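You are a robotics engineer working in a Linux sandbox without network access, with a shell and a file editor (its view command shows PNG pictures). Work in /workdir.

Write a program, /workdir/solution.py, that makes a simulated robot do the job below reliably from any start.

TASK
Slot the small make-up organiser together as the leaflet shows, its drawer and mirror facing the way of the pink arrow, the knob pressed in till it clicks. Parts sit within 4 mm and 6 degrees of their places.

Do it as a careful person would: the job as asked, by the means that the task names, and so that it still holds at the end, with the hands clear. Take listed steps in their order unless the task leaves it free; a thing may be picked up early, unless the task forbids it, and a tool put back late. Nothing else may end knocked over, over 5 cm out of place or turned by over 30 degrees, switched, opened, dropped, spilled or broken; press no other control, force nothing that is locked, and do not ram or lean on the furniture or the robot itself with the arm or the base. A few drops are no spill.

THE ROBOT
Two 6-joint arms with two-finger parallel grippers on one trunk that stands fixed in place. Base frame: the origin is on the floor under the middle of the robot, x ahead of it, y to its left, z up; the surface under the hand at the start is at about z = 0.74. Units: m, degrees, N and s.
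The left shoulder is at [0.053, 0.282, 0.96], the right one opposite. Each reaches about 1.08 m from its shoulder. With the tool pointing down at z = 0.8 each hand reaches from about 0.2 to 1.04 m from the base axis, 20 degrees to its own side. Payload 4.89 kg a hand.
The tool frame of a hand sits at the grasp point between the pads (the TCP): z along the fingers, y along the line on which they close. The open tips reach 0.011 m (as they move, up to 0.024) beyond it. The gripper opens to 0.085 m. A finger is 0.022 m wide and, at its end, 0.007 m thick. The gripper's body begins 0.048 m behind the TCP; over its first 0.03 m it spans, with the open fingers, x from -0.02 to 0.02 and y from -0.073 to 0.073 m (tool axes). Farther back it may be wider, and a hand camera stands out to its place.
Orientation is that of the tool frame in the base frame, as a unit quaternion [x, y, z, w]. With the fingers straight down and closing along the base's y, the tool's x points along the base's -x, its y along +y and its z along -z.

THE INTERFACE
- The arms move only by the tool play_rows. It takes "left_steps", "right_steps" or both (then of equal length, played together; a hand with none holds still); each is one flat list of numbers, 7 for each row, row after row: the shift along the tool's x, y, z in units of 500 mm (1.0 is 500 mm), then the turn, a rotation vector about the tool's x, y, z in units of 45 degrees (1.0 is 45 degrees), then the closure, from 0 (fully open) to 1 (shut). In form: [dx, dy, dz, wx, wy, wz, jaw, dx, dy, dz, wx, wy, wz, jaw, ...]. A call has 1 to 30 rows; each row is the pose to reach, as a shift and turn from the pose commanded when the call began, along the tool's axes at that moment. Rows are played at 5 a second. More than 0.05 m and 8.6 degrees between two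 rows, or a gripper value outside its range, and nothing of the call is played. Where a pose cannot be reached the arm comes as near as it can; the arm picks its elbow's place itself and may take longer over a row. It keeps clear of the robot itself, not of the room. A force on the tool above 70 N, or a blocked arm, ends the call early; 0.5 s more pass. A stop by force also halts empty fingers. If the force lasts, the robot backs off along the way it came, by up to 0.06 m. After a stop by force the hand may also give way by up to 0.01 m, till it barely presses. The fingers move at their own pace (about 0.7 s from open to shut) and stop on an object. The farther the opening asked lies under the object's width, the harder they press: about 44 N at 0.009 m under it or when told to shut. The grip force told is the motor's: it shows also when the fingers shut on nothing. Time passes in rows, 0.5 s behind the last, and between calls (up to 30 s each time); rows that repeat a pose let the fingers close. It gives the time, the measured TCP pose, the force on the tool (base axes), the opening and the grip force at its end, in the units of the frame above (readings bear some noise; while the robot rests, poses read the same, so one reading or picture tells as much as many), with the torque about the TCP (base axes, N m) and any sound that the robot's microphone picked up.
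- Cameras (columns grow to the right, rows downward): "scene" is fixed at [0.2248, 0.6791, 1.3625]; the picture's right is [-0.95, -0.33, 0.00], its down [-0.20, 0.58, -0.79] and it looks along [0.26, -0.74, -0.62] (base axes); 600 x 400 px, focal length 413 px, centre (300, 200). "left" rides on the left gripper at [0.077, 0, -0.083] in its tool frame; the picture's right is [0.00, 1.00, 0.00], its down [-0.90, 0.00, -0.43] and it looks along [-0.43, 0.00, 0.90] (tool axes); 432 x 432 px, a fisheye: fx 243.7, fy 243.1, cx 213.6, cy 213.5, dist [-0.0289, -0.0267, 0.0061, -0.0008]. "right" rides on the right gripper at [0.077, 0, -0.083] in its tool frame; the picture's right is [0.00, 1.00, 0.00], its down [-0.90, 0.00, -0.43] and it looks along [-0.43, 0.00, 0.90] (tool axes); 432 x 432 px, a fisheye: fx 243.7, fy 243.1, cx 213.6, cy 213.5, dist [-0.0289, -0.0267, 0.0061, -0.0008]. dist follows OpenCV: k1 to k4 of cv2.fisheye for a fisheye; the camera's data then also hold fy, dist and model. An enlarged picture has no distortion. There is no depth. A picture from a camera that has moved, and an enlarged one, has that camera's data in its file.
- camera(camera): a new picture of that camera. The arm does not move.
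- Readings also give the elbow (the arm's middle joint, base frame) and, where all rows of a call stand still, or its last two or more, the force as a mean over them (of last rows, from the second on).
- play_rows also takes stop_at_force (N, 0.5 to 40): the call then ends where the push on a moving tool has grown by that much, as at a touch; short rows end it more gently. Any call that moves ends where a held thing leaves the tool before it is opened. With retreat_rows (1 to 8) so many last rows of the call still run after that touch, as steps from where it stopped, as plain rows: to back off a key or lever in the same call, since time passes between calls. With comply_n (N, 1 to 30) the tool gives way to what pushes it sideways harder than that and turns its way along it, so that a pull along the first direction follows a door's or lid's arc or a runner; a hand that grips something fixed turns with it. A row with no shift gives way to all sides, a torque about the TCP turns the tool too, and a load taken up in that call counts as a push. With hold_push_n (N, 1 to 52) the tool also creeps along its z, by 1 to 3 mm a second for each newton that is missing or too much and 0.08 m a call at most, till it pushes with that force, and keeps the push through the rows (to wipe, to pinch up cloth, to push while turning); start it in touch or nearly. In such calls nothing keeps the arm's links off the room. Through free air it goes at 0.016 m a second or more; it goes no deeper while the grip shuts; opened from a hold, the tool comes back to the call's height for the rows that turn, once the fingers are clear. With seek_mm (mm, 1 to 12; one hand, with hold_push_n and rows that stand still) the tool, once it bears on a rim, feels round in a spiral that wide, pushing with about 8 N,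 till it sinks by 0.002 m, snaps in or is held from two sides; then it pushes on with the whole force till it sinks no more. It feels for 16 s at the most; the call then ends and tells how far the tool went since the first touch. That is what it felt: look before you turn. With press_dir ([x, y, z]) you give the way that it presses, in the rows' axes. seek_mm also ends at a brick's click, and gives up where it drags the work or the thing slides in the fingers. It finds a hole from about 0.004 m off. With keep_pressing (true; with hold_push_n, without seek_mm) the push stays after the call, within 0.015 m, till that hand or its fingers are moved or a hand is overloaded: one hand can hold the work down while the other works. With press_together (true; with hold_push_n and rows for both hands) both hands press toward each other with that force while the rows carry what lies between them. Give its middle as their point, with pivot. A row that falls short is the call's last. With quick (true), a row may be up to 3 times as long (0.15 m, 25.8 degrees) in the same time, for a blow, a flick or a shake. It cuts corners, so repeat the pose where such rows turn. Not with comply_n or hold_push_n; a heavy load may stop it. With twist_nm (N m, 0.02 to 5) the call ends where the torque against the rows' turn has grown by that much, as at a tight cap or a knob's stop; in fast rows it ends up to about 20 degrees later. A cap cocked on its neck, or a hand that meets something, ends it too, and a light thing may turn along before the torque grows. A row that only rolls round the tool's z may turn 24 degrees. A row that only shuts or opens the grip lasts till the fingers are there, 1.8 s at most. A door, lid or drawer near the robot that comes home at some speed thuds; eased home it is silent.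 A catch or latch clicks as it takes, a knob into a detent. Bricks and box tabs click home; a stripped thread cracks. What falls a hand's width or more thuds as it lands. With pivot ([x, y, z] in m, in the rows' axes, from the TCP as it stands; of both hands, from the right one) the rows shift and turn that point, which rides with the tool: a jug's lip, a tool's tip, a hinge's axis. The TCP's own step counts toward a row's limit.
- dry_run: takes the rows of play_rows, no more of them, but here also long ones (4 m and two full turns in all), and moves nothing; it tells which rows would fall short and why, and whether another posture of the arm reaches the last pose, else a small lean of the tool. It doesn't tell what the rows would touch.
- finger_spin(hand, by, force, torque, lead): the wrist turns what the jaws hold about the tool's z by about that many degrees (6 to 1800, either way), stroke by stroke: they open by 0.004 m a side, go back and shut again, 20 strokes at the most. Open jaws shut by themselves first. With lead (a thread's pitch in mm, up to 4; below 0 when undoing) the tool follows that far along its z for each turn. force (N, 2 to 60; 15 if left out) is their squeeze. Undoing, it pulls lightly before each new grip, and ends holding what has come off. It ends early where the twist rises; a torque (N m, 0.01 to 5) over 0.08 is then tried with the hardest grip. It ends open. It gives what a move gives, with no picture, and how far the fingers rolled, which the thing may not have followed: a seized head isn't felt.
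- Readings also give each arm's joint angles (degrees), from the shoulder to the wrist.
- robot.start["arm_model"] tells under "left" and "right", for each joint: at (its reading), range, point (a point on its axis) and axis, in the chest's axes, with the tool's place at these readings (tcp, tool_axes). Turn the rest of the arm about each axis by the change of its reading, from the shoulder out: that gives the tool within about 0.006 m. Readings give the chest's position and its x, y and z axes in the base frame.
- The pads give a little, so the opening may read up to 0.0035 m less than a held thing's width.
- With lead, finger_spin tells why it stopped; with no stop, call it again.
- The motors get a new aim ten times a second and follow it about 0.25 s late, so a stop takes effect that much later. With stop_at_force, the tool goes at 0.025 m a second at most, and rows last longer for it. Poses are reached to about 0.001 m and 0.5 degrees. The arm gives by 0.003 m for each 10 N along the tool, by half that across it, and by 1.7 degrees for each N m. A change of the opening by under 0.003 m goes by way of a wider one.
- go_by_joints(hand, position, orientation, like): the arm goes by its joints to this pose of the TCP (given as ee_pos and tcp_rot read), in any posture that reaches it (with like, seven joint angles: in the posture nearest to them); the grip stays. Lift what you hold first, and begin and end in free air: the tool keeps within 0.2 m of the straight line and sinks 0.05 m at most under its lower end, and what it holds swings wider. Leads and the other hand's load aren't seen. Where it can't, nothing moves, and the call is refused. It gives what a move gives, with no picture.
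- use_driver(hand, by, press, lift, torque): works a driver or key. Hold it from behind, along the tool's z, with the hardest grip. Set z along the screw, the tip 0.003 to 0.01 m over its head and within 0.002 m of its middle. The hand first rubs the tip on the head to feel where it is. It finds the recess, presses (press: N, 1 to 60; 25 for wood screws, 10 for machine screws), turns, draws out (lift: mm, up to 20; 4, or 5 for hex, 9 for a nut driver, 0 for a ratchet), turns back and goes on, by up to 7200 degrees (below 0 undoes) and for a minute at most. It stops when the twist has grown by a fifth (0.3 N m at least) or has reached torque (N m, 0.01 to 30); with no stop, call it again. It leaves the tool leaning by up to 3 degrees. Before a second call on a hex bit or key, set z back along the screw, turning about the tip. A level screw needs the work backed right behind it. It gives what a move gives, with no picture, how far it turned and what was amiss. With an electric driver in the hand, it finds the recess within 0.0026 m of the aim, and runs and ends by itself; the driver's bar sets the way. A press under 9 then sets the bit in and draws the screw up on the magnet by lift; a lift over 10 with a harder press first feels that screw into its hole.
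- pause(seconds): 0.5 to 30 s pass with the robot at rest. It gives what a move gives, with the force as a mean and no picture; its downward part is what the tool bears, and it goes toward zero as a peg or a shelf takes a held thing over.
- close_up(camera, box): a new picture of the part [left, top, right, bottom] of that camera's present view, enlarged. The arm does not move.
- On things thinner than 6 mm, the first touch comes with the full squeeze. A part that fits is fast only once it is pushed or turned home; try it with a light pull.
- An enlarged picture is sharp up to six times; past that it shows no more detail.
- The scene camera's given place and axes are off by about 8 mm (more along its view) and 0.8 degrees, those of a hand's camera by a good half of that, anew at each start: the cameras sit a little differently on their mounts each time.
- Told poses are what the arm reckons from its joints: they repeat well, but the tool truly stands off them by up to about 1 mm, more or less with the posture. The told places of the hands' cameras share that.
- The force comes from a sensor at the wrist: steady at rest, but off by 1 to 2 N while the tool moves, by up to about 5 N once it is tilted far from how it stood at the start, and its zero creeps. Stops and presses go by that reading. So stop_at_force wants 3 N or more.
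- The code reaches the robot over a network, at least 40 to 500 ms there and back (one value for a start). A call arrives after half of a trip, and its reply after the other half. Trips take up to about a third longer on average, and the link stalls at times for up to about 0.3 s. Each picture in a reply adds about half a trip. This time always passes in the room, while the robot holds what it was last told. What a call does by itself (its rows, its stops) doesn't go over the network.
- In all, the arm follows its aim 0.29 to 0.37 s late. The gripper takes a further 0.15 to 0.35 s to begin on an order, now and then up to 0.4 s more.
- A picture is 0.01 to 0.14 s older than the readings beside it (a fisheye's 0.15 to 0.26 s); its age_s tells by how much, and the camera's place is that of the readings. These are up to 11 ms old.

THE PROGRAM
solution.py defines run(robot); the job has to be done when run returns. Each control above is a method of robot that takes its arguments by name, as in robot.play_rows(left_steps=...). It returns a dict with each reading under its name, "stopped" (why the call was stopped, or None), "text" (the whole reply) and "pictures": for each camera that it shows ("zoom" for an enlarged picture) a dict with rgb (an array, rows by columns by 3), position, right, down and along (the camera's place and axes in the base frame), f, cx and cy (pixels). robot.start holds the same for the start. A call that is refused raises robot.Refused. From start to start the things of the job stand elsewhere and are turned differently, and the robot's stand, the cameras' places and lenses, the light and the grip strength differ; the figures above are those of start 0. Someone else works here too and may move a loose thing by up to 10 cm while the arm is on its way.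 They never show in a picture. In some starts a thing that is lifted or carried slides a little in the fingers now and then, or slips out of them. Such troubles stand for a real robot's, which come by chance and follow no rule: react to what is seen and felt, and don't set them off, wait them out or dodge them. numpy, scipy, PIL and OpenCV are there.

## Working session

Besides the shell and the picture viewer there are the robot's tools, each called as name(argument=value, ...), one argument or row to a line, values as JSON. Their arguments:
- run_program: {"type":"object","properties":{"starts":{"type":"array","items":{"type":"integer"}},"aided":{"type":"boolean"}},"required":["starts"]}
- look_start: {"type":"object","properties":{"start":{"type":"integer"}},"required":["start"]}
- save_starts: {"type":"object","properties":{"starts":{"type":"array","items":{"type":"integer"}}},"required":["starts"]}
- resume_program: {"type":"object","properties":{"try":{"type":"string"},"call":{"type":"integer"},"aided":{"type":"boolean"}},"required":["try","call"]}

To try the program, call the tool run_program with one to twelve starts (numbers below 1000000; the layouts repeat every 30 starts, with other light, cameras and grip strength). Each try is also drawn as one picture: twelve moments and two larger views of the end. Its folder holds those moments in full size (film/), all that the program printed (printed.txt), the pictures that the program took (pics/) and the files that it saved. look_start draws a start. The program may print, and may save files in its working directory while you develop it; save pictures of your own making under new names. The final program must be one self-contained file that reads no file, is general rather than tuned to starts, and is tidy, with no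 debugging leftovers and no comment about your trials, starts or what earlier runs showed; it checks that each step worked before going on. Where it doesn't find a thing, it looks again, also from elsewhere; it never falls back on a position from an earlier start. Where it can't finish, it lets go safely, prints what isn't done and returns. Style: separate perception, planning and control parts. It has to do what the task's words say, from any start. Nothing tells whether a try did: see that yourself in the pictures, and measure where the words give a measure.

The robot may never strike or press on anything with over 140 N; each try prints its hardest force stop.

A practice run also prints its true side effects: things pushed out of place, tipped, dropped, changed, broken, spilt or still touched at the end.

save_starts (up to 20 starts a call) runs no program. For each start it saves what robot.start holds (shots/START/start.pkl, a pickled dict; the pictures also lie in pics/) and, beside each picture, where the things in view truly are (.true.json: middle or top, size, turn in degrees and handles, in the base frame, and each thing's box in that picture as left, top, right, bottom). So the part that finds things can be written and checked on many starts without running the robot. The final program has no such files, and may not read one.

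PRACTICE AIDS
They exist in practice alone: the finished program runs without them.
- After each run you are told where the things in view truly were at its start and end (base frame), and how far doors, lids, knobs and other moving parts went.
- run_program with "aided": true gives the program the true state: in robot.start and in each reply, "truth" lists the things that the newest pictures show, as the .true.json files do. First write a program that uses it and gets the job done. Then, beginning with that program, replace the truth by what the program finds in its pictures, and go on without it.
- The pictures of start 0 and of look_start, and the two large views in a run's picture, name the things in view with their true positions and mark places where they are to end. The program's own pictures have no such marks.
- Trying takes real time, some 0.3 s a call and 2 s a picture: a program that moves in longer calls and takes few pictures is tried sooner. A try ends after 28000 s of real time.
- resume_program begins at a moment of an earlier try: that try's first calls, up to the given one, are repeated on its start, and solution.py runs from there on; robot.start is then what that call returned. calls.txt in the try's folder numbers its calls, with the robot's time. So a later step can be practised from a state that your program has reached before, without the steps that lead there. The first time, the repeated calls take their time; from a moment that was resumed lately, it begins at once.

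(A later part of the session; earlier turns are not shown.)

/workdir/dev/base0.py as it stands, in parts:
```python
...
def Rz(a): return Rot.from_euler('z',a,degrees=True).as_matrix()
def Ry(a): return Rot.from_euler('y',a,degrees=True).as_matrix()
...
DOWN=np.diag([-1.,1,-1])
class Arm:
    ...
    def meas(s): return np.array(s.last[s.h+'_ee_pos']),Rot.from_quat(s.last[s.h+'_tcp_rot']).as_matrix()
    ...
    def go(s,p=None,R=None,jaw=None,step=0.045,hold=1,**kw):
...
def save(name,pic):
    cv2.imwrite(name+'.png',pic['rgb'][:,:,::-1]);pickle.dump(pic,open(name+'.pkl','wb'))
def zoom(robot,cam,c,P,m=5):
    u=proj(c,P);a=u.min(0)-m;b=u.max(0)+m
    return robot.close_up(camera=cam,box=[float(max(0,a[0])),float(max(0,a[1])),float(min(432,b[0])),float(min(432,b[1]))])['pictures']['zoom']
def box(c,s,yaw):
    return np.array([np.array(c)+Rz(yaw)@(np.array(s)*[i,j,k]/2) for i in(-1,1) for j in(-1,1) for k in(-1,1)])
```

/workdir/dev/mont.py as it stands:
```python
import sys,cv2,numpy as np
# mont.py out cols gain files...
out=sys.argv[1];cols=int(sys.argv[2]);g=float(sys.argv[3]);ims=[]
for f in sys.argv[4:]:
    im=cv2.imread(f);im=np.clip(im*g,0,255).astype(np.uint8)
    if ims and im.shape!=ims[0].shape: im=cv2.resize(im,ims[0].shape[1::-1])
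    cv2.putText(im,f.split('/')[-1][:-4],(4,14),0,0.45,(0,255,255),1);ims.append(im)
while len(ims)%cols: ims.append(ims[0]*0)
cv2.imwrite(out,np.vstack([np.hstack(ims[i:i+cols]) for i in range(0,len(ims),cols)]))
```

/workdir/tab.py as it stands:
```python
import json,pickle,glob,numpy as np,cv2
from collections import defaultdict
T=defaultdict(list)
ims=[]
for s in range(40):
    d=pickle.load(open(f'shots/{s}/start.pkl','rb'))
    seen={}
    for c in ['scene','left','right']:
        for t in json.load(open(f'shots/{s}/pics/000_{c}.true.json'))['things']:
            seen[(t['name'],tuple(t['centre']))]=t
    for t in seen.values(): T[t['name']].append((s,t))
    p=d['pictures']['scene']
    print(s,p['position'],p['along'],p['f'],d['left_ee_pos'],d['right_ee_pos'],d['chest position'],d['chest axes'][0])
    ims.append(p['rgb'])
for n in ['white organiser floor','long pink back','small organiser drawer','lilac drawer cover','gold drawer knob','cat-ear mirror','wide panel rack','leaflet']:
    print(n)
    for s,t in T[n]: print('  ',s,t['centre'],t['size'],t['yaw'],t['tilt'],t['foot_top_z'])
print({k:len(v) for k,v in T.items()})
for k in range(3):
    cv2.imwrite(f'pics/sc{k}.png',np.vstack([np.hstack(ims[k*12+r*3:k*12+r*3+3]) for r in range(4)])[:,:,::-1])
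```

View /workdir/pics/m.png

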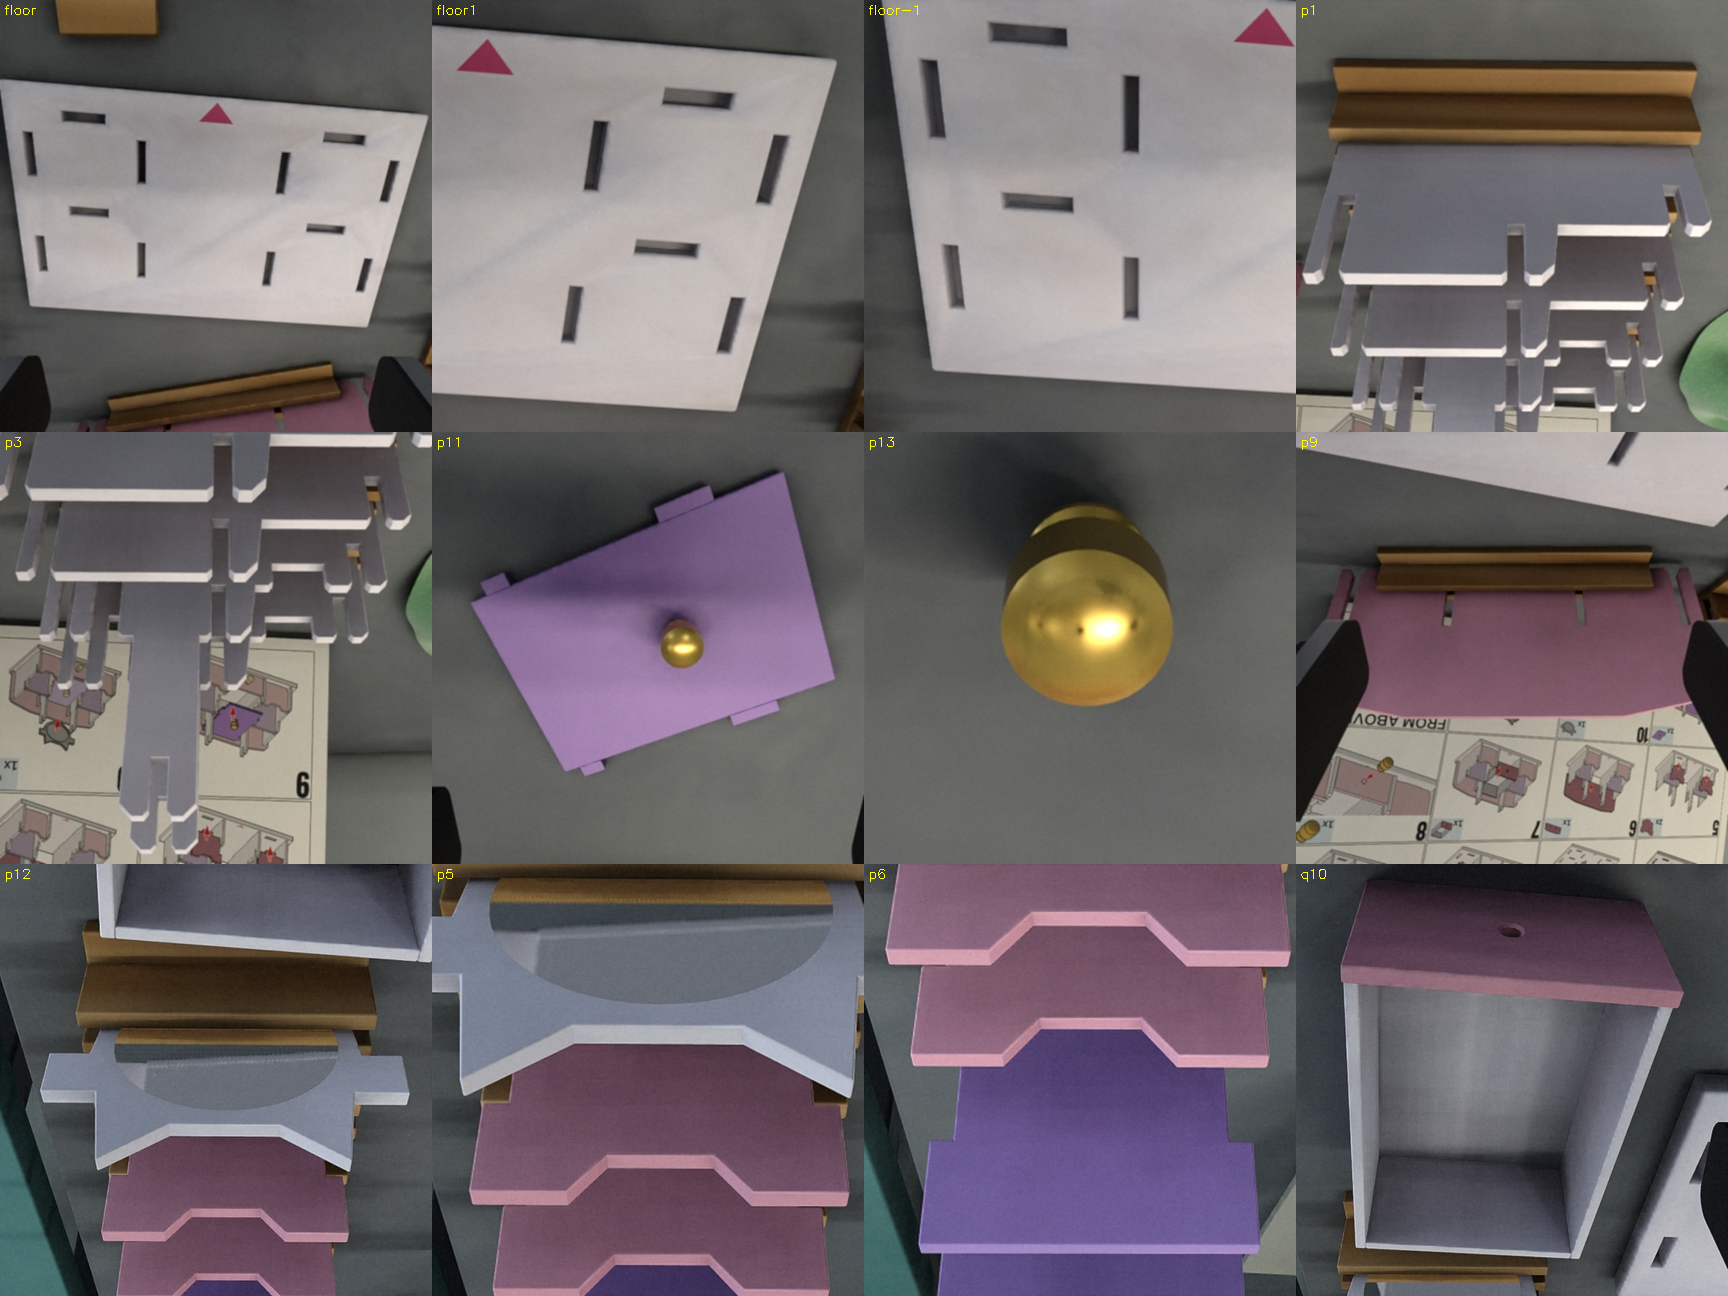

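```bash
cd /workdir
cat dev/base0.py > solution.py; cat >> solution.py <<'E'
CAMP=np.array([.077,0,-.083]);CAMA=np.array([-.43,0,.903])
def run(robot):
    L=Arm(robot,'left');R=Arm(robot,'right')
    T=robot.start.get('truth')
    def shot(A,name,P,m=5):
        Rm=A.meas()[1];pm=A.meas()[0];c0=robot.start['pictures'][A.h]
        c=dict(c0,position=pm+Rm@CAMP,along=Rm@CAMA,right=Rm[:,1],down=Rm@[-.903,0,-.43])
        z=zoom(robot,A.h,c,P,m);z['tcp']=A.meas();z['cmd']=(A.p,A.R);save(name,z)
    F=np.array(T[0]['centre']);FB=box(F,T[0]['size'],T[0]['yaw'])
    L.go([0.5,0.3,1.08]);R.go([0.45,-0.35,1.08])
    for A,sg in ((L,1),(R,-1)):
        for k,(yaw,tilt,d) in enumerate([(0,25,.3),(0,0,.25),(90,0,.25),(-90,0,.25),(-45,10,.3),(45,10,.3)]):
            Rm=Rz(yaw)@Ry(tilt)@DOWN;p=F-Rm@CAMA*d-Rm@CAMP
            r=A.go(p,Rm,hold=2);print(k,p,r[A.h+'_ee_pos'],r[A.h+'_joint angles'],[l for l in r['text'].split('\n') if 'reach' in l])
            shot(A,f'cal_{A.h}{k}',FB)
            if k==0 and sg==1:
                for i in (-1,0,1):
                    for j in (-1,1):
                        shot(A,f'fl{i}{j}',box(F+Rz(-94)@[.075*i,.035*j,0],[.09,.08,.01],-94),1)
        A.go([0.42,0.35*sg,1.05],DOWN)
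    for A,B,sg,ks in ((L,R,1,(1,3,9)),(R,L,-1,(5,6,12))):
        for k in ks:
            t=T[k];c=np.array(t['centre']);Rg=Rz(t['yaw']+(180 if sg<0 else 0))@DOWN
            top=t['foot_top_z'][1];g=np.r_[c[:2],top-.012]+Rz(t['yaw'])@[.02 if k in(1,3) else 0,0,0]
            if k in (5,12): g[2]-=.008
            A.go([g[0],g[1],1.02],Rg,jaw=.7);A.go(g,step=.03)
            r=A.go(jaw=1,hold=3);print(t['name'],r[A.h+'_opening'],r[A.h+'_grasp_force'],r[A.h+'_force'],r[A.h+'_joint angles'])
            r=A.go(g+[0,0,.04],step=.01);print(r[A.h+'_force']);A.go([g[0],g[1],1.05])
            loc=Rg.T@(c-g)
            q=np.array([.42,.08*sg,1.05]);A.go(q,DOWN);cc=q+DOWN@loc
            bx=box(cc,t['size'],0)
            shot(A,f'own{k}',bx)
            Rb=Rz(90*sg)@Ry(-64.5)@DOWN;pb=cc-Rb@CAMA*.3-Rb@CAMP+[0,0,.04]
            r=B.go(pb,Rb,hold=2);print([l for l in r['text'].split('\n') if 'reach' in l])
            shot(B,f'face{k}',bx)
            if k in(1,3,9):
                for i in(-1,1):
                    for j in(-1,1):
                        if k==9 and j==1: continue
                        shot(B,f'face{k}_{i}{j}',box(cc+np.array(t['size'])*[i/4,0,j/4],np.array(t['size'])*[.55,1,.55],0),3)
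            A.go([g[0],g[1],1.05],Rg);A.go(g+[0,0,.04]);r=A.go(g,stop_at_force=8);print(r[A.h+'_force']);A.go(jaw=.7,hold=3);A.go([g[0],g[1],1.05])
        B.go([0.42,-0.35*sg,1.05],DOWN)
        A.go([0.42,0.35*sg,1.05],DOWN)
E
```

```text
(no output)
```

run_program(
  starts=[0],
  aided=true,
)

```text
start 0: the program ran to its end; ended at 231 s after 132 calls; force stops 0; side effects: none; picture: runs/006_start0/film.png
truly, at the start (base frame, m): white organiser floor middle [0.4, -0.022, 0.745], turned -94.0 degrees; low white side middle [0.446, 0.217, 0.789], turned -94.0 degrees; low white side middle [0.486, 0.214, 0.789], turned -94.0 degrees; tall white wall middle [0.526, 0.211, 0.82], turned -94.0 degrees; tall white wall middle [0.566, 0.208, 0.82], turned -94.0 degrees; pink pocket front middle [0.448, -0.229, 0.778], turned -91.0 degrees; lilac divider middle [0.524, -0.23, 0.789], turned -91.0 degrees; pink pocket front middle [0.486, -0.229, 0.778], turned -91.0 degrees; lilac divider middle [0.562, -0.23, 0.789], turned -91.0 degrees; long pink back middle [0.55, -0.011, 0.794], turned -79.0 degrees; small organiser drawer middle [0.31, -0.211, 0.762], turned -96.0 degrees; lilac drawer cover middle [0.291, 0.236, 0.752], turned -158.0 degrees; cat-ear mirror middle [0.41, -0.228, 0.779], turned -91.0 degrees; gold drawer knob middle [0.263, 0.011, 0.751], turned -94.0 degrees; leaflet middle [0.75, 0.048, 0.873], turned -99.0 degrees; wide panel rack middle [0.506, 0.213, 0.754], turned -94.0 degrees
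truly, at the end (base frame, m): white organiser floor middle [0.4, -0.022, 0.745], turned -94.0 degrees; low white side middle [0.445, 0.213, 0.789], turned -94.0 degrees; low white side middle [0.486, 0.214, 0.789], turned -94.0 degrees; tall white wall middle [0.526, 0.211, 0.82], turned -94.0 degrees; tall white wall middle [0.565, 0.208, 0.82], turned -94.0 degrees; pink pocket front middle [0.448, -0.229, 0.778], turned -91.0 degrees; lilac divider middle [0.525, -0.23, 0.789], turned -91.0 degrees; pink pocket front middle [0.486, -0.229, 0.778], turned -91.0 degrees; lilac divider middle [0.562, -0.23, 0.789], turned -91.0 degrees; long pink back middle [0.549, -0.011, 0.794], turned -79.0 degrees; small organiser drawer middle [0.31, -0.211, 0.762], turned -96.0 degrees; lilac drawer cover middle [0.291, 0.236, 0.752], turned -158.0 degrees; cat-ear mirror middle [0.41, -0.228, 0.779], turned -91.0 degrees; gold drawer knob middle [0.263, 0.011, 0.751], turned -94.0 degrees; pink face cloth middle [0.388, 0.45, 0.758], its own corners [[0.36, 0.423, 0.743], [0.3, 0.54, 0.743], [0.363, 0.52, 0.786], [0.484, 0.45, 0.743]], 39% lying open; narrow panel rack middle [0.486, -0.229, 0.754], turned -91.0 degrees
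0 [ 0.43228197 -0.022       0.93727138] [0.432, -0.0228, 0.9368] [31.1, 25.1, 0.0, 87.6, 91.0, 77.4, 28.9] []
1 [ 0.3695  -0.022    0.88775] [0.3695, -0.0224, 0.8879] [40.6, 15.4, 0.0, 112.3, 127.7, 89.8, 40.7] []
2 [ 0.4     -0.0525   0.88775] [0.4004, -0.0534, 0.8874] [41.1, 20.5, 0.0, 105.1, 125.7, 90.2, 131.0] []
3 [0.4     0.0085  0.88775] [0.3999, 0.008, 0.8874] [35.9, 14.8, 0.0, 113.2, 127.9, 89.8, -54.1] []
4 [ 0.38686089 -0.00886089  0.93907508] [0.3871, -0.0093, 0.9389] [38.8, 15.9, 0.0, 100.5, 106.3, 90.9, -6.2] []
5 [ 0.38686089 -0.03513911  0.93907508] [0.3876, -0.0358, 0.9392] [36.1, 13.4, 0.0, 106.0, 117.8, 80.2, 81.0] []
0 [ 0.43228197 -0.022       0.93727138] [0.4322, -0.0221, 0.9364] [27.5, 21.4, 0.0, 93.0, 92.0, 78.9, 25.6] []
1 [ 0.3695  -0.022    0.88775] [0.3697, -0.0223, 0.8877] [36.6, 11.0, 0.0, 118.1, 129.3, 89.9, 36.7] []
2 [ 0.4     -0.0525   0.88775] [0.4007, -0.0525, 0.8877] [31.6, 10.8, 0.0, 118.4, 129.0, 89.9, -58.3] []
3 [0.4     0.0085  0.88775] [0.3999, 0.0085, 0.8871] [37.5, 16.4, 0.0, 111.0, 127.1, 90.1, 127.3] []
4 [ 0.38686089 -0.00886089  0.93907508] [0.3868, -0.009, 0.9388] [32.1, 9.0, 0.0, 111.4, 118.3, 80.4, 76.9] []
5 [ 0.38686089 -0.03513911  0.93907508] [0.3871, -0.0355, 0.939] [35.1, 11.4, 0.0, 106.3, 107.9, 91.7, -9.7] []
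low white side 0.0053 41.6 [0.3, -0.5, 0.4] [12.7, 12.0, 0.0, 131.1, 143.1, 90.1, -81.2]
[-0.3, 0.2, -1.0]
[]
stopped stopped in row 1 (left hand): the force on the tool changed by as much as was asked; the commanded pose now lies on the row's line, as far along as the tool got
[0.6, 0.4, -0.5]
tall white wall 0.0048 41.7 [0.2, 0.0, 0.3] [11.3, 13.3, 0.0, 116.1, 129.4, 90.1, -83.0]
[0.3, -0.1, -0.4]
[]
[-0.2, -0.5, -0.3]
long pink back 0.0048 40.8 [-0.1, 0.3, 0.1] [29.5, 33.1, 0.0, 95.4, 128.4, 89.9, -49.8]
[-0.3, 0.0, -1.6]
[]
[-0.5, 0.0, -0.5]
pink pocket front 0.0048 41.3 [-1.4, 0.0, 8.3] [8.2, 14.9, 0.0, 134.1, 149.1, 90.2, -80.9]
[0.2, -0.2, -0.3]
[]
stopped stopped in row 2 (right hand): the force on the tool changed by as much as was asked; the commanded pose now lies on the row's line, as far along as the tool got
[0.8, -0.5, 0.1]
lilac divider 0.0048 41.1 [1.0, -0.7, 0.0] [6.8, 18.2, 0.0, 122.2, 140.5, 90.1, -82.1]
[0.4, -0.9, 0.0]
[]
[0.5, -0.3, 0.6]
cat-ear mirror 0.0048 40.9 [0.0, -0.5, 0.3] [9.1, 11.5, 0.0, 139.3, 150.8, 89.9, -79.8]
[0.5, -0.5, -0.4]
[]
[0.3, -0.4, 1.1]
```

```bash
cd /workdir/runs/006_start0; python3 ../../dev/mont.py ../../pics/m.png 4 1.5 face{1,3,9,5,6,12}.png own{1,3,9,5,6,12}.png; cat calls.txt | sed -n 30,62p | tr '\n' ';'
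```

```text
30 44.1 s play_rows;31 44.3 s close_up;32 47.7 s play_rows;33 47.8 s close_up;34 50.5 s play_rows;35 53.8 s play_rows;36 56.2 s play_rows;37 58.1 s play_rows;38 59.9 s play_rows;39 61.9 s play_rows;40 65.5 s play_rows;41 65.7 s close_up;42 69.5 s play_rows;43 69.6 s close_up;44 69.8 s close_up;45 70.0 s close_up;46 70.2 s close_up;47 70.3 s close_up;48 73.8 s play_rows;49 75.7 s play_rows;50 77.5 s play_rows;51 79.5 s play_rows;52 81.4 s play_rows;53 82.8 s play_rows;54 84.8 s play_rows;55 86.7 s play_rows;56 88.5 s play_rows;57 90.1 s play_rows;58 93.6 s play_rows;59 93.8 s close_up;60 95.2 s play_rows;61 95.3 s close_up;62 95.5 s close_up;
```

View /workdir/pics/m.png

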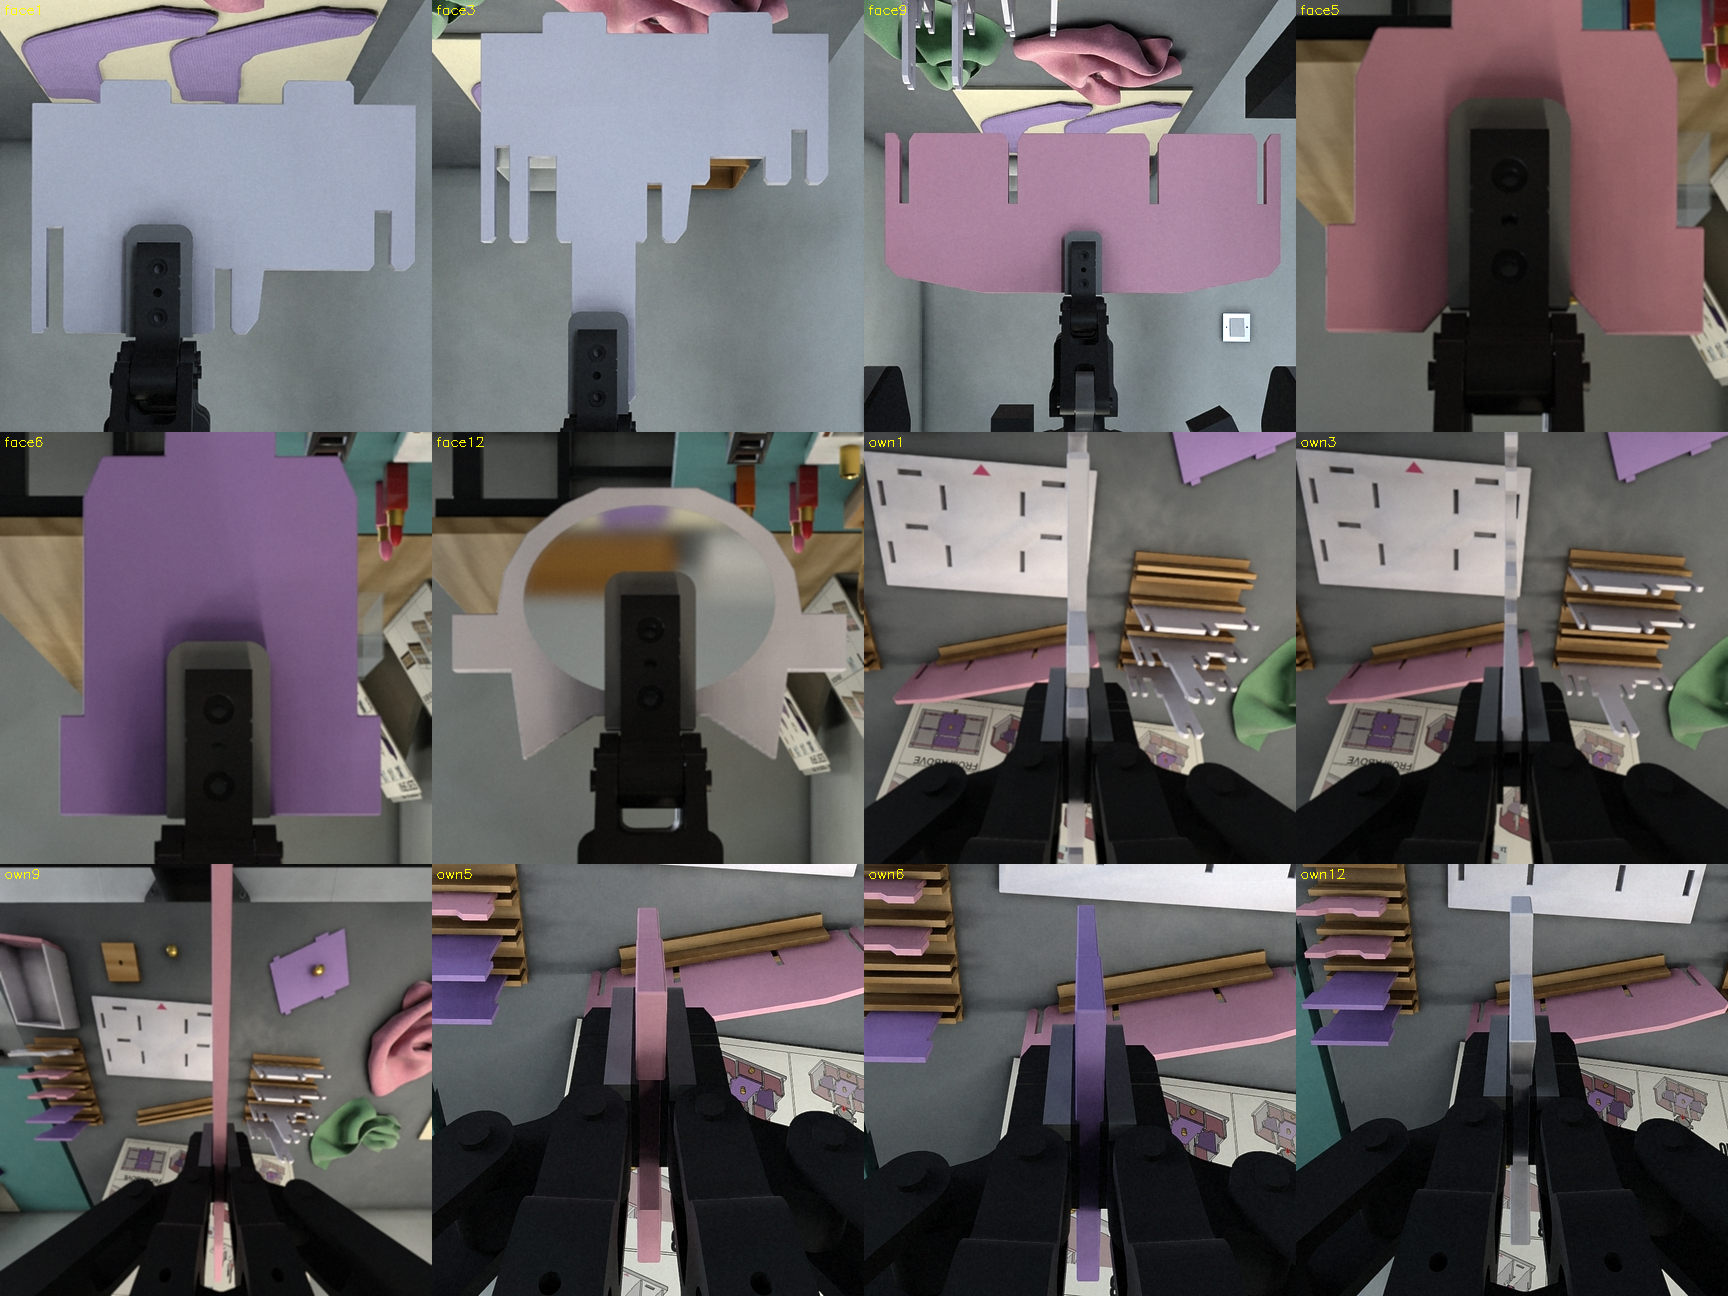

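```bash
cd /workdir; mkdir -p src; cat > src/00_head.py <<'E'
"""Assemble the slot-together make-up organiser with a two-armed robot.

The parts are found by fitting their known shapes to the edges in the hand
cameras' pictures, and are put together in the order of the leaflet.
Lengths are metres (outlines: millimetres), angles degrees, poses 4x4 matrices.
"""
import itertools

import cv2
import numpy as np
from scipy.spatial.transform import Rotation

MM = 0.001
X, Y, Z = np.eye(3)


# =============================================================================
# Geometry
# =============================================================================

def pose(position=(0.0, 0.0, 0.0), axes=None):
    result = np.eye(4)
    result[:3, 3] = position
    if axes is not None:
        result[:3, :3] = axes
    return result


def shift(x=0.0, y=0.0, z=0.0):
    return pose((x, y, z))


def turn(axis, degrees):
    return pose(axes=Rotation.from_rotvec(np.asarray(axis) * degrees, degrees=True).as_matrix())


def inverse(frame):
    return pose(-frame[:3, :3].T @ frame[:3, 3], frame[:3, :3].T)


def apply(frame, points):
    return np.asarray(points) @ frame[:3, :3].T + frame[:3, 3]


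def unit(vectors):
    return vectors / (np.linalg.norm(vectors, axis=-1, keepdims=True) + 1e-12)


def heading(frame):
    """Direction of the frame's x axis, seen from above."""
    return np.degrees(np.arctan2(frame[1, 0], frame[0, 0]))


def motion(twist):
    """The pose for a shift (m) followed by a rotation vector (degrees)."""
    return pose(twist[:3], Rotation.from_rotvec(twist[3:], degrees=True).as_matrix())


def twist_between(start, end):
    """Shift and rotation vector, in the axes of start, that lead to end."""
    step = inverse(start) @ end
    return np.r_[step[:3, 3], Rotation.from_matrix(step[:3, :3]).as_rotvec(degrees=True)]


def gap(start, end):
    """Distance and angle between two poses."""
    twist = twist_between(start, end)
    return np.linalg.norm(twist[:3]), np.linalg.norm(twist[3:])


def box_corners(low, high):
    return np.array(list(itertools.product(*zip(low, high))))


def cross2(a, b):
    return a[..., 0] * b[..., 1] - a[..., 1] * b[..., 0]


def anticlockwise(polygon):
    polygon = np.asarray(polygon, float)
    return polygon if cross2(polygon, np.roll(polygon, -1, 0)).sum() > 0 else polygon[::-1]


def rectangle(x0, y0, x1, y1):
    return [(x0, y0), (x1, y0), (x1, y1), (x0, y1)]


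def ellipse(x, y, radius_x, radius_y, corners=24):
    angles = np.linspace(0, 2 * np.pi, corners, endpoint=False)
    return np.c_[x + radius_x * np.cos(angles), y + radius_y * np.sin(angles)]


def mirrored(half):
    """The outline that is symmetric about x = 0, from its right half."""
    return list(half) + [(-x, y) for x, y in reversed(half)]


class Slab:
    """An outline (mm) in a frame's xy plane, given a thickness about that plane."""

    def __init__(self, outline, thickness, frame, holes=(), marks=()):
        self.frame = frame
        self.half = thickness * MM / 2
        self.loops = [anticlockwise(outline) * MM] + [anticlockwise(h)[::-1] * MM for h in holes]
        self.marks = [anticlockwise(mark) * MM for mark in marks]
        self.starts = np.vstack(self.loops)
        self.sides = np.vstack([np.roll(loop, -1, 0) - loop for loop in self.loops])
        self.low = np.r_[self.starts.min(0), -self.half]
        self.high = np.r_[self.starts.max(0), self.half]

    def covers(self, flat):
        """Which points of the slab's plane lie within its outline."""
        offset = flat[:, None] - self.starts
        spans = (offset[..., 1] >= 0) != (offset[..., 1] >= self.sides[:, 1])
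        left = cross2(self.sides, offset) * self.sides[:, 1] > 0
        return (spans & left).sum(1) % 2 == 1

    def blocks(self, points, eye):
        """Which of the sight lines from points to eye pass through the slab."""
        back = inverse(self.frame)
        start = apply(back, points)
        way = apply(back, eye) - start + 1e-12
        bounds = (np.array([self.low, self.high])[:, None] - start) / way
        enter = np.maximum(bounds.min(0).max(1), 0)
        leave = np.minimum(bounds.max(0).min(1), 1)
        blocked = enter < leave
        if blocked.any():
            first = (start + way * enter[:, None])[blocked, :2]
            chord = (way * (leave - enter)[:, None])[blocked, None, :2]
            offset = self.starts - first[:, None]
            slant = cross2(chord, self.sides) + 1e-18
            on_chord, on_side = cross2(offset, self.sides) / slant, cross2(offset, chord) / slant
            cuts = (np.abs(on_chord - 0.5) < 0.5) & (np.abs(on_side - 0.5) <= 0.5)
            blocked[blocked] = cuts.any(1) | self.covers(first)
        return blocked

    def edges(self, spacing):
        """Edge samples as rows of (point, direction, the two adjoining faces' normals)."""
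        rows = []

        def add(start, end, first, second):
            length = np.linalg.norm(end - start)
            count = max(1, int(round(length / spacing)))
            for share in (np.arange(count) + 0.5) / count:
                rows.append([start + share * (end - start), (end - start) / length, first, second])

        for loop in self.loops:
            corners = np.c_[loop, np.zeros(len(loop))]
            normals = np.cross(unit(np.roll(corners, -1, 0) - corners), Z)
            for k, (start, end) in enumerate(zip(corners, np.roll(corners, -1, 0))):
                for face in (Z, -Z):
                    add(start + face * self.half, end + face * self.half, face, normals[k])
                if normals[k] @ normals[k - 1] < 0.9:
                    add(start - Z * self.half, start + Z * self.half, normals[k - 1], normals[k])
        for mark in self.marks:
            corners = np.c_[mark, np.full(len(mark), self.half)]
            for start, end in zip(corners, np.roll(corners, -1, 0)):
                add(start, end, Z, Z)
        rows = np.array(rows) @ self.frame[:3, :3].T
        rows[:, 0] += self.frame[:3, 3]
        return rows

    def filling(self, spacing):
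        """Points spread over the slab's two faces."""
        lines = [np.linspace(a, b, int((b - a) / spacing) + 2) for a, b in
                 zip(self.low[:2] + 0.2 * MM, self.high[:2] - 0.2 * MM)]
        flat = np.array(list(itertools.product(*lines)))
        flat = flat[self.covers(flat)]
        faces = [np.c_[flat, np.full(len(flat), z)] for z in (-self.half, self.half)]
        return apply(self.frame, np.vstack(faces))


def block(low, high):
    """An axis-aligned box between two corners (mm)."""
    return Slab(rectangle(*low[:2], *high[:2]), abs(high[2] - low[2]),
                shift(z=(low[2] + high[2]) / 2 * MM))


class Shape:
    """A rigid body made of slabs."""

    def __init__(self, slabs, spacing=3 * MM):
        self.slabs = slabs
        self.edges = np.vstack([slab.edges(spacing) for slab in slabs])
        self.low, self.high = self.edges[:, 0].min(0), self.edges[:, 0].max(0)
        self.corners = box_corners(self.low, self.high)

    def blocks(self, points, eye):
        blocked = np.zeros(len(points), bool)
        for slab in self.slabs:
            blocked |= slab.blocks(points, eye)
        return blocked

    def contour(self, eye):
        """Points and directions of the edges that face an eye."""
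        points, directions, first, second = self.edges.transpose(1, 0, 2)
        sight = unit(eye - points)
        facing = np.c_[(first * sight).sum(1), (second * sight).sum(1)]
        grazed = (facing.min(1) > 0) & (facing.min(1) < 0.12)
        keep = (facing.max(1) > 0) & ~grazed
        return points[keep], directions[keep]
E
cat > dev/geo.py <<'E'
import sys,pickle;exec(open('/workdir/src/00_head.py').read())
from scipy.optimize import least_squares
from scipy.ndimage import map_coordinates,gaussian_filter
def load(n): return pickle.load(open(f'/workdir/runs/{n}.pkl','rb'))
def proj(c,P):
    P=P-c['position'];z=P@c['along'];return np.stack([c['cx']+c['f']*(P@c['right'])/z,c['cy']+c['f']*(P@c['down'])/z],-1)-.5
def samples(loops):
    S=[];k=0
    for l in loops:
        l=np.array(l,float)
        for a,b in zip(l,np.roll(l,-1,0)):
            L=np.linalg.norm(b-a);n=max(1,int(L/1.5));d=(b-a)/L
            for s in (np.linspace(1,L-1,n) if n>1 else [L/2]): S.append([*(a+d*s),d[1],-d[0],k])
            k+=1
    return np.array(S)
def meas(c,T,S,rng):
    o=np.arange(-rng,rng+.01,.05);P=S[:,None,:2]+o[None,:,None]*S[:,None,2:4]
    u=proj(c,apply(T,np.dstack([P*MM,0*P[...,0]])));ok=((u>2)&(u<429)).all((1,2))
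    im=gaussian_filter(c['rgb'].astype(float),(.7,.7,0))
    pr=np.stack([map_coordinates(im[...,k],[u[...,1],u[...,0]],order=3) for k in range(3)],-1)
    g=np.linalg.norm(np.gradient(pr,axis=1),axis=2);return o[g.argmax(1)],ok&(g.max(1)>.5)
def fitplane(cs,T,loops,rngs=(3,2,1.2,.8)):
    S=samples(loops)
    for rng in rngs:
        obs=[]
        for c in cs:
            d,ok=meas(c,T,S,rng);s=S[ok];d=d[ok];f=lambda P:proj(c,apply(T,np.c_[P*MM,0*P[:,0]]))
            u=f(s[:,:2]+d[:,None]*s[:,2:4]);t=unit(f(s[:,:2]+s[:,[3,2]]*[1,-1])-f(s[:,:2]));obs.append((c,s,u,t[:,::-1]*[1,-1]))
        r=least_squares(lambda x:np.concatenate([((proj(c,apply(T@motion(x*[MM,MM,MM,1,1,1]),np.c_[s[:,:2]*MM,0*s[:,0]]))-u)*n).sum(1) for c,s,u,n in obs]+[x[3:5]*.5]),np.zeros(6),loss='cauchy',f_scale=rng/1.5)
        T=T@motion(r.x*[MM,MM,MM,1,1,1])
    return T
def report(cs,T,loops,rng=1.):
    S=samples(loops);D=[meas(c,T,S,rng) for c in cs];k=0;out=[]
    for l in loops:
        l=np.array(l,float)
        for a,b in zip(l,np.roll(l,-1,0)):
            d=np.concatenate([d[ok&(S[:,4]==k)] for d,ok in D]);n=S[S[:,4]==k][0,2:4];k+=1
            if len(d)==0: continue
            m=np.median(d)
            if a[0]==b[0]: out.append(f'x{a[0]:g}:{a[0]+m*n[0]:.2f}')
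            elif a[1]==b[1]: out.append(f'y{a[1]:g}:{a[1]+m*n[1]:.2f}')
            else: out.append(f'/({a[0]:g},{a[1]:g}){m:+.2f}')
    print(' '.join(out))
def rect(cs,T,lo,hi,s,loops=()):
    xs=np.arange(lo[0],hi[0],1/s);ys=np.arange(hi[1],lo[1],-1/s);G=np.dstack(np.meshgrid(xs,ys));out=np.zeros(G.shape[:2]+(3,),np.uint8)
    for c in cs:
        u=proj(c,apply(T,np.dstack([G*MM,0*G[...,0]]))).astype(np.float32);ok=((u>1)&(u<430)).all(2)
        out[ok]=cv2.remap(c['rgb'],u[...,0],u[...,1],cv2.INTER_CUBIC)[ok]
    out=np.clip(out[...,::-1]*1.4,0,255).astype(np.uint8).copy()
    for l in loops:
        for p in l: cv2.circle(out,(int(round((p[0]-lo[0])*s)),int(round((hi[1]-p[1])*s))),1,(0,0,255),-1)
    return out
def pnp(c,P,U):
    K=np.array([[c['f'],0,c['cx']],[0,c['f'],c['cy']],[0,0,1]]);_,r,t=cv2.solvePnP(np.c_[np.array(P)*MM,np.zeros(len(P))],np.array(U,float),K,None)
    return pose(c['position'],np.c_[c['right'],c['down'],c['along']])@pose(t[:,0],cv2.Rodrigues(r)[0])
E
cat > dev/g1.py <<'E'
exec(open('/workdir/dev/geo.py').read())
def tab(a,b): return [(a,0),(a,-5.5),(a+2.5,-8),(b-2.5,-8),(b,-5.5),(b,0)]
foot=[(-65,0)]+tab(-44,-20)+tab(18,42)+[(65,0)]
low=foot+[(65,76),(63.5,78),(61.5,78),(60,76),(60,42),(54,42),(54,76),(52,78),(5,78),(3,76),(3,56),(-3,56),(-3,76),(-5,78),(-8,78),(-12,73),(-13.5,56),(-49,56),(-51,54),(-51,36),(-57,36),(-57,54),(-59,56),(-62,56),(-65,53)]
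tall=foot+[(65,76),(63.5,78),(61.5,78),(60,76),(60,42),(54,42),(54,76),(52,78),(49,78),(47.5,76),(47.5,46),(36.5,46),(36.5,76),(35,78),(31,78),(31,137),(28,140),(24,140),(22,138),(22,126),(16,126),(16,138),(14,140),(10,140),(7,137),(7,78),(5,78),(3,76),(3,56),(-3,56),(-3,76),(-5,78),(-8,78),(-12,73),(-13.5,56),(-19,56),(-21,54),(-21,46),(-41,46),(-41,54),(-43,56),(-49,56),(-51,54),(-51,36),(-57,36),(-57,54),(-59,56),(-62,56),(-65,53)]
back=mirrored([(37.5,0),(39.5,3),(39.5,42),(45.5,42),(45.5,3),(47.5,0),(102,0),(104.5,3),(104.5,42),(110.5,42),(110.5,3),(112.5,0),(119,0),(119,78),(110,87),(60,96)])
pink=mirrored([(9.5,-8),(12,-5.5),(12,0),(26,0),(29.7,8),(29.7,36),(35,36),(35,56),(17,56),(10,48)])
lil=mirrored([(9.5,-8),(12,-5.5),(12,0),(26,0),(29.7,8),(29.7,56),(35,56),(35,78)])
mir=mirrored([(13,0),(25.5,7),(35,19),(37.5,31),(48.5,31),(48.5,45),(34,45),(31,67),(12,56)])
ims=[]
for k,o,P,U in [(1,low,[(65,0),(-65,0),(65,78),(-51.2,36)],[(32,104),(415,105),(32,333),(375,211)]),(3,tall,[(65,0),(-65,0),(65,78),(-51.2,36)],[(49,33),(396,35),(49,242),(360,130)]),
  (9,back,[(119,0),(-119,0),(119,78),(-119,78)],[(21,133),(416,134),(21,262),(416,263)]),(5,pink,[(26,0),(-26,0),(35,56),(-35,56)],[(81,28),(362,30),(30,331),(407,334)]),(6,lil,[(26,0),(-26,0),(35,78),(-35,78)],[(102,24),(340,25),(61,382),(381,383)]),(12,mir,[(13,0),(-13,0),(48.5,45),(-48.5,45)],[(165,56),(270,56),(20,239),(414,240)])]:
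    import glob
    cs=[load(f'006_start0/face{k}')]+[load(f[14:-4]) for f in glob.glob(f'/workdir/runs/006_start0/face{k}_*.pkl')]
    c=cs[0];R0=np.c_[-np.round(c['right']),Z,np.cross(-np.round(c['right']),Z)]
    r=least_squares(lambda x:(proj(c,apply(pose(x,R0),np.c_[np.array(P)*MM,np.zeros(4)]))-U).ravel(),c['position']+c['along']*.3)
    T=fitplane(cs,pose(r.x,R0),[o],(2,1.2,.8));print(k,T[:3,3],Rotation.from_matrix(R0.T@T[:3,:3]).as_rotvec(degrees=True));report(cs,T,[o])
    o=np.array(o);ims.append(rect(cs,T,o.min(0)-3,o.max(0)+3,6 if k!=9 else 6,[o]))
ims[2]=ims[2][:,700:]
W=np.zeros((1240,1660,3),np.uint8)
def put(i,x,y):h,w=ims[i].shape[:2];W[y:y+h,x:x+w]=ims[i][:1240-y,:1660-x]
ims[1]=ims[1][330:]
put(0,0,0);put(1,830,0);put(2,0,610);put(3,770,610);ims[5]=ims[5][:,200:];put(5,1230,610)
cv2.imwrite('/workdir/pics/m.png',W)
E
python3 dev/g1.py
```

```text
1 [0.39719679 0.07459971 0.98196081] [-0.81596241 -0.05248243 -0.18279914]
y0:-0.05 x-44:-43.90 /(-44,-5.5)+0.55 y-8:-8.20 /(-22.5,-8)+0.80 x-20:-19.85 y0:0.05 x18:17.70 /(18,-5.5)+0.63 y-8:-8.18 /(39.5,-8)+0.48 x42:41.85 y0:0.05 x65:64.95 /(65,76)+0.88 y78:77.92 /(61.5,78)+0.03 x60:60.05 y42:42.30 x54:54.15 /(54,76)+0.60 y78:78.00 /(5,78)+0.00 x3:2.95 y56:55.75 x-3:-3.00 /(-3,76)+0.10 y78:77.95 /(-8,78)-0.10 /(-12,73)+0.15 y56:56.15 /(-49,56)+0.35 x-51:-51.20 y36:35.70 x-57:-57.00 /(-57,54)-0.20 y56:56.20 /(-62,56)-0.05 x-65:-64.95
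3 [0.39733909 0.07353408 0.92069174] [-1.94213624  0.05900766 -0.03472507]
y0:-0.08 x-44:-43.77 /(-44,-5.5)+0.33 y-8:-8.00 /(-22.5,-8)+0.65 x-20:-20.10 y0:-0.10 x18:18.07 /(18,-5.5)+0.48 y-8:-7.90 /(39.5,-8)+0.30 x42:41.75 y0:-0.00 x65:64.90 /(65,76)+0.70 y78:77.90 /(61.5,78)+0.65 x60:60.00 y42:42.48 x54:54.23 /(54,76)+0.25 y78:77.88 /(49,78)+0.53 x47.5:47.30 y46:45.90 x36.5:36.65 /(36.5,76)-0.02 y78:77.85 x31:30.95 /(31,137)+0.45 y140:139.90 /(24,140)+0.68 x22:22.50 y126:126.25 x16:15.60 /(16,138)-1.00 y140:139.40 /(10,140)-0.57 x7:7.05 y78:77.80 /(5,78)+0.25 x3:2.80 y56:56.05 x-3:-2.95 /(-3,76)+0.30 y78:77.80 /(-8,78)-0.25 /(-12,73)+0.20 y56:56.08 /(-19,56)-0.10 x-21:-20.82 y46:46.30 x-41:-41.62 /(-41,54)+0.48 y56:56.10 /(-49,56)+0.13 x-51:-51.20 y36:35.35 x-57:-57.02 /(-57,54)+1.00 y56:56.05 /(-62,56)-0.37 x-65:-64.80
9 [0.41772003 0.07498452 0.9648269 ] [-0.4160959  -0.51805077  0.11153786]
/(37.5,0)-0.50 x39.5:39.55 y42:42.48 x45.5:45.50 /(45.5,3)-0.55 y0:0.05 /(102,0)-0.50 x104.5:104.80 y42:42.40 x110.5:110.50 /(110.5,3)-0.77 y0:0.05 x119:119.00 /(119,78)+0.23 /(110,87)-0.20 y96:96.05 /(-60,96)-0.25 /(-110,87)+0.33 x-119:-119.00 y0:0.05 /(-112.5,0)-0.02 x-110.5:-110.50 y42:42.35 x-104.5:-104.65 /(-104.5,3)-0.62 y0:0.12 /(-47.5,0)-0.55 x-45.5:-45.40 y42:42.55 x-39.5:-39.60 /(-39.5,3)-0.82 y0:-0.10
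5 [ 0.42117966 -0.05949832  1.00668676] [-1.00834116 -2.49018532 -0.41662749]
x12:12.05 y0:-0.00 /(26,0)-0.45 x29.7:29.90 y36:36.45 x35:35.00 y56:55.93 /(17,56)+0.00 y48:47.85 /(-10,48)-0.25 y56:56.00 x-35:-34.95 y36:36.30 x-29.7:-29.80 /(-29.7,8)-0.15 y0:-0.00 x-12:-12.00
6 [ 0.42143604 -0.05968817  0.98006367] [-1.36794337 -0.26908508 -0.0383508 ]
x12:12.20 y0:-0.05 /(26,0)-0.45 x29.7:29.70 y56:56.05 x35:35.00 y78:78.00 x-35:-35.18 y56:56.10 x-29.7:-29.75 /(-29.7,8)-0.45 y0:0.05 x-12:-11.80
12 [ 0.42072244 -0.05886506  0.99953166] [-0.5923677  -0.05272572  0.04274004]
/(13,0)+0.00 /(25.5,7)+0.23 /(35,19)+0.25 y31:31.05 x48.5:48.40 y45:45.20 /(34,45)+0.05 /(31,67)-0.62 y56:55.85 /(-12,56)-0.47 /(-31,67)+0.50 y45:45.25 x-48.5:-48.40 y31:31.10 /(-37.5,31)+0.15 /(-35,19)+0.35 /(-25.5,7)-0.05 y0:-0.05
```

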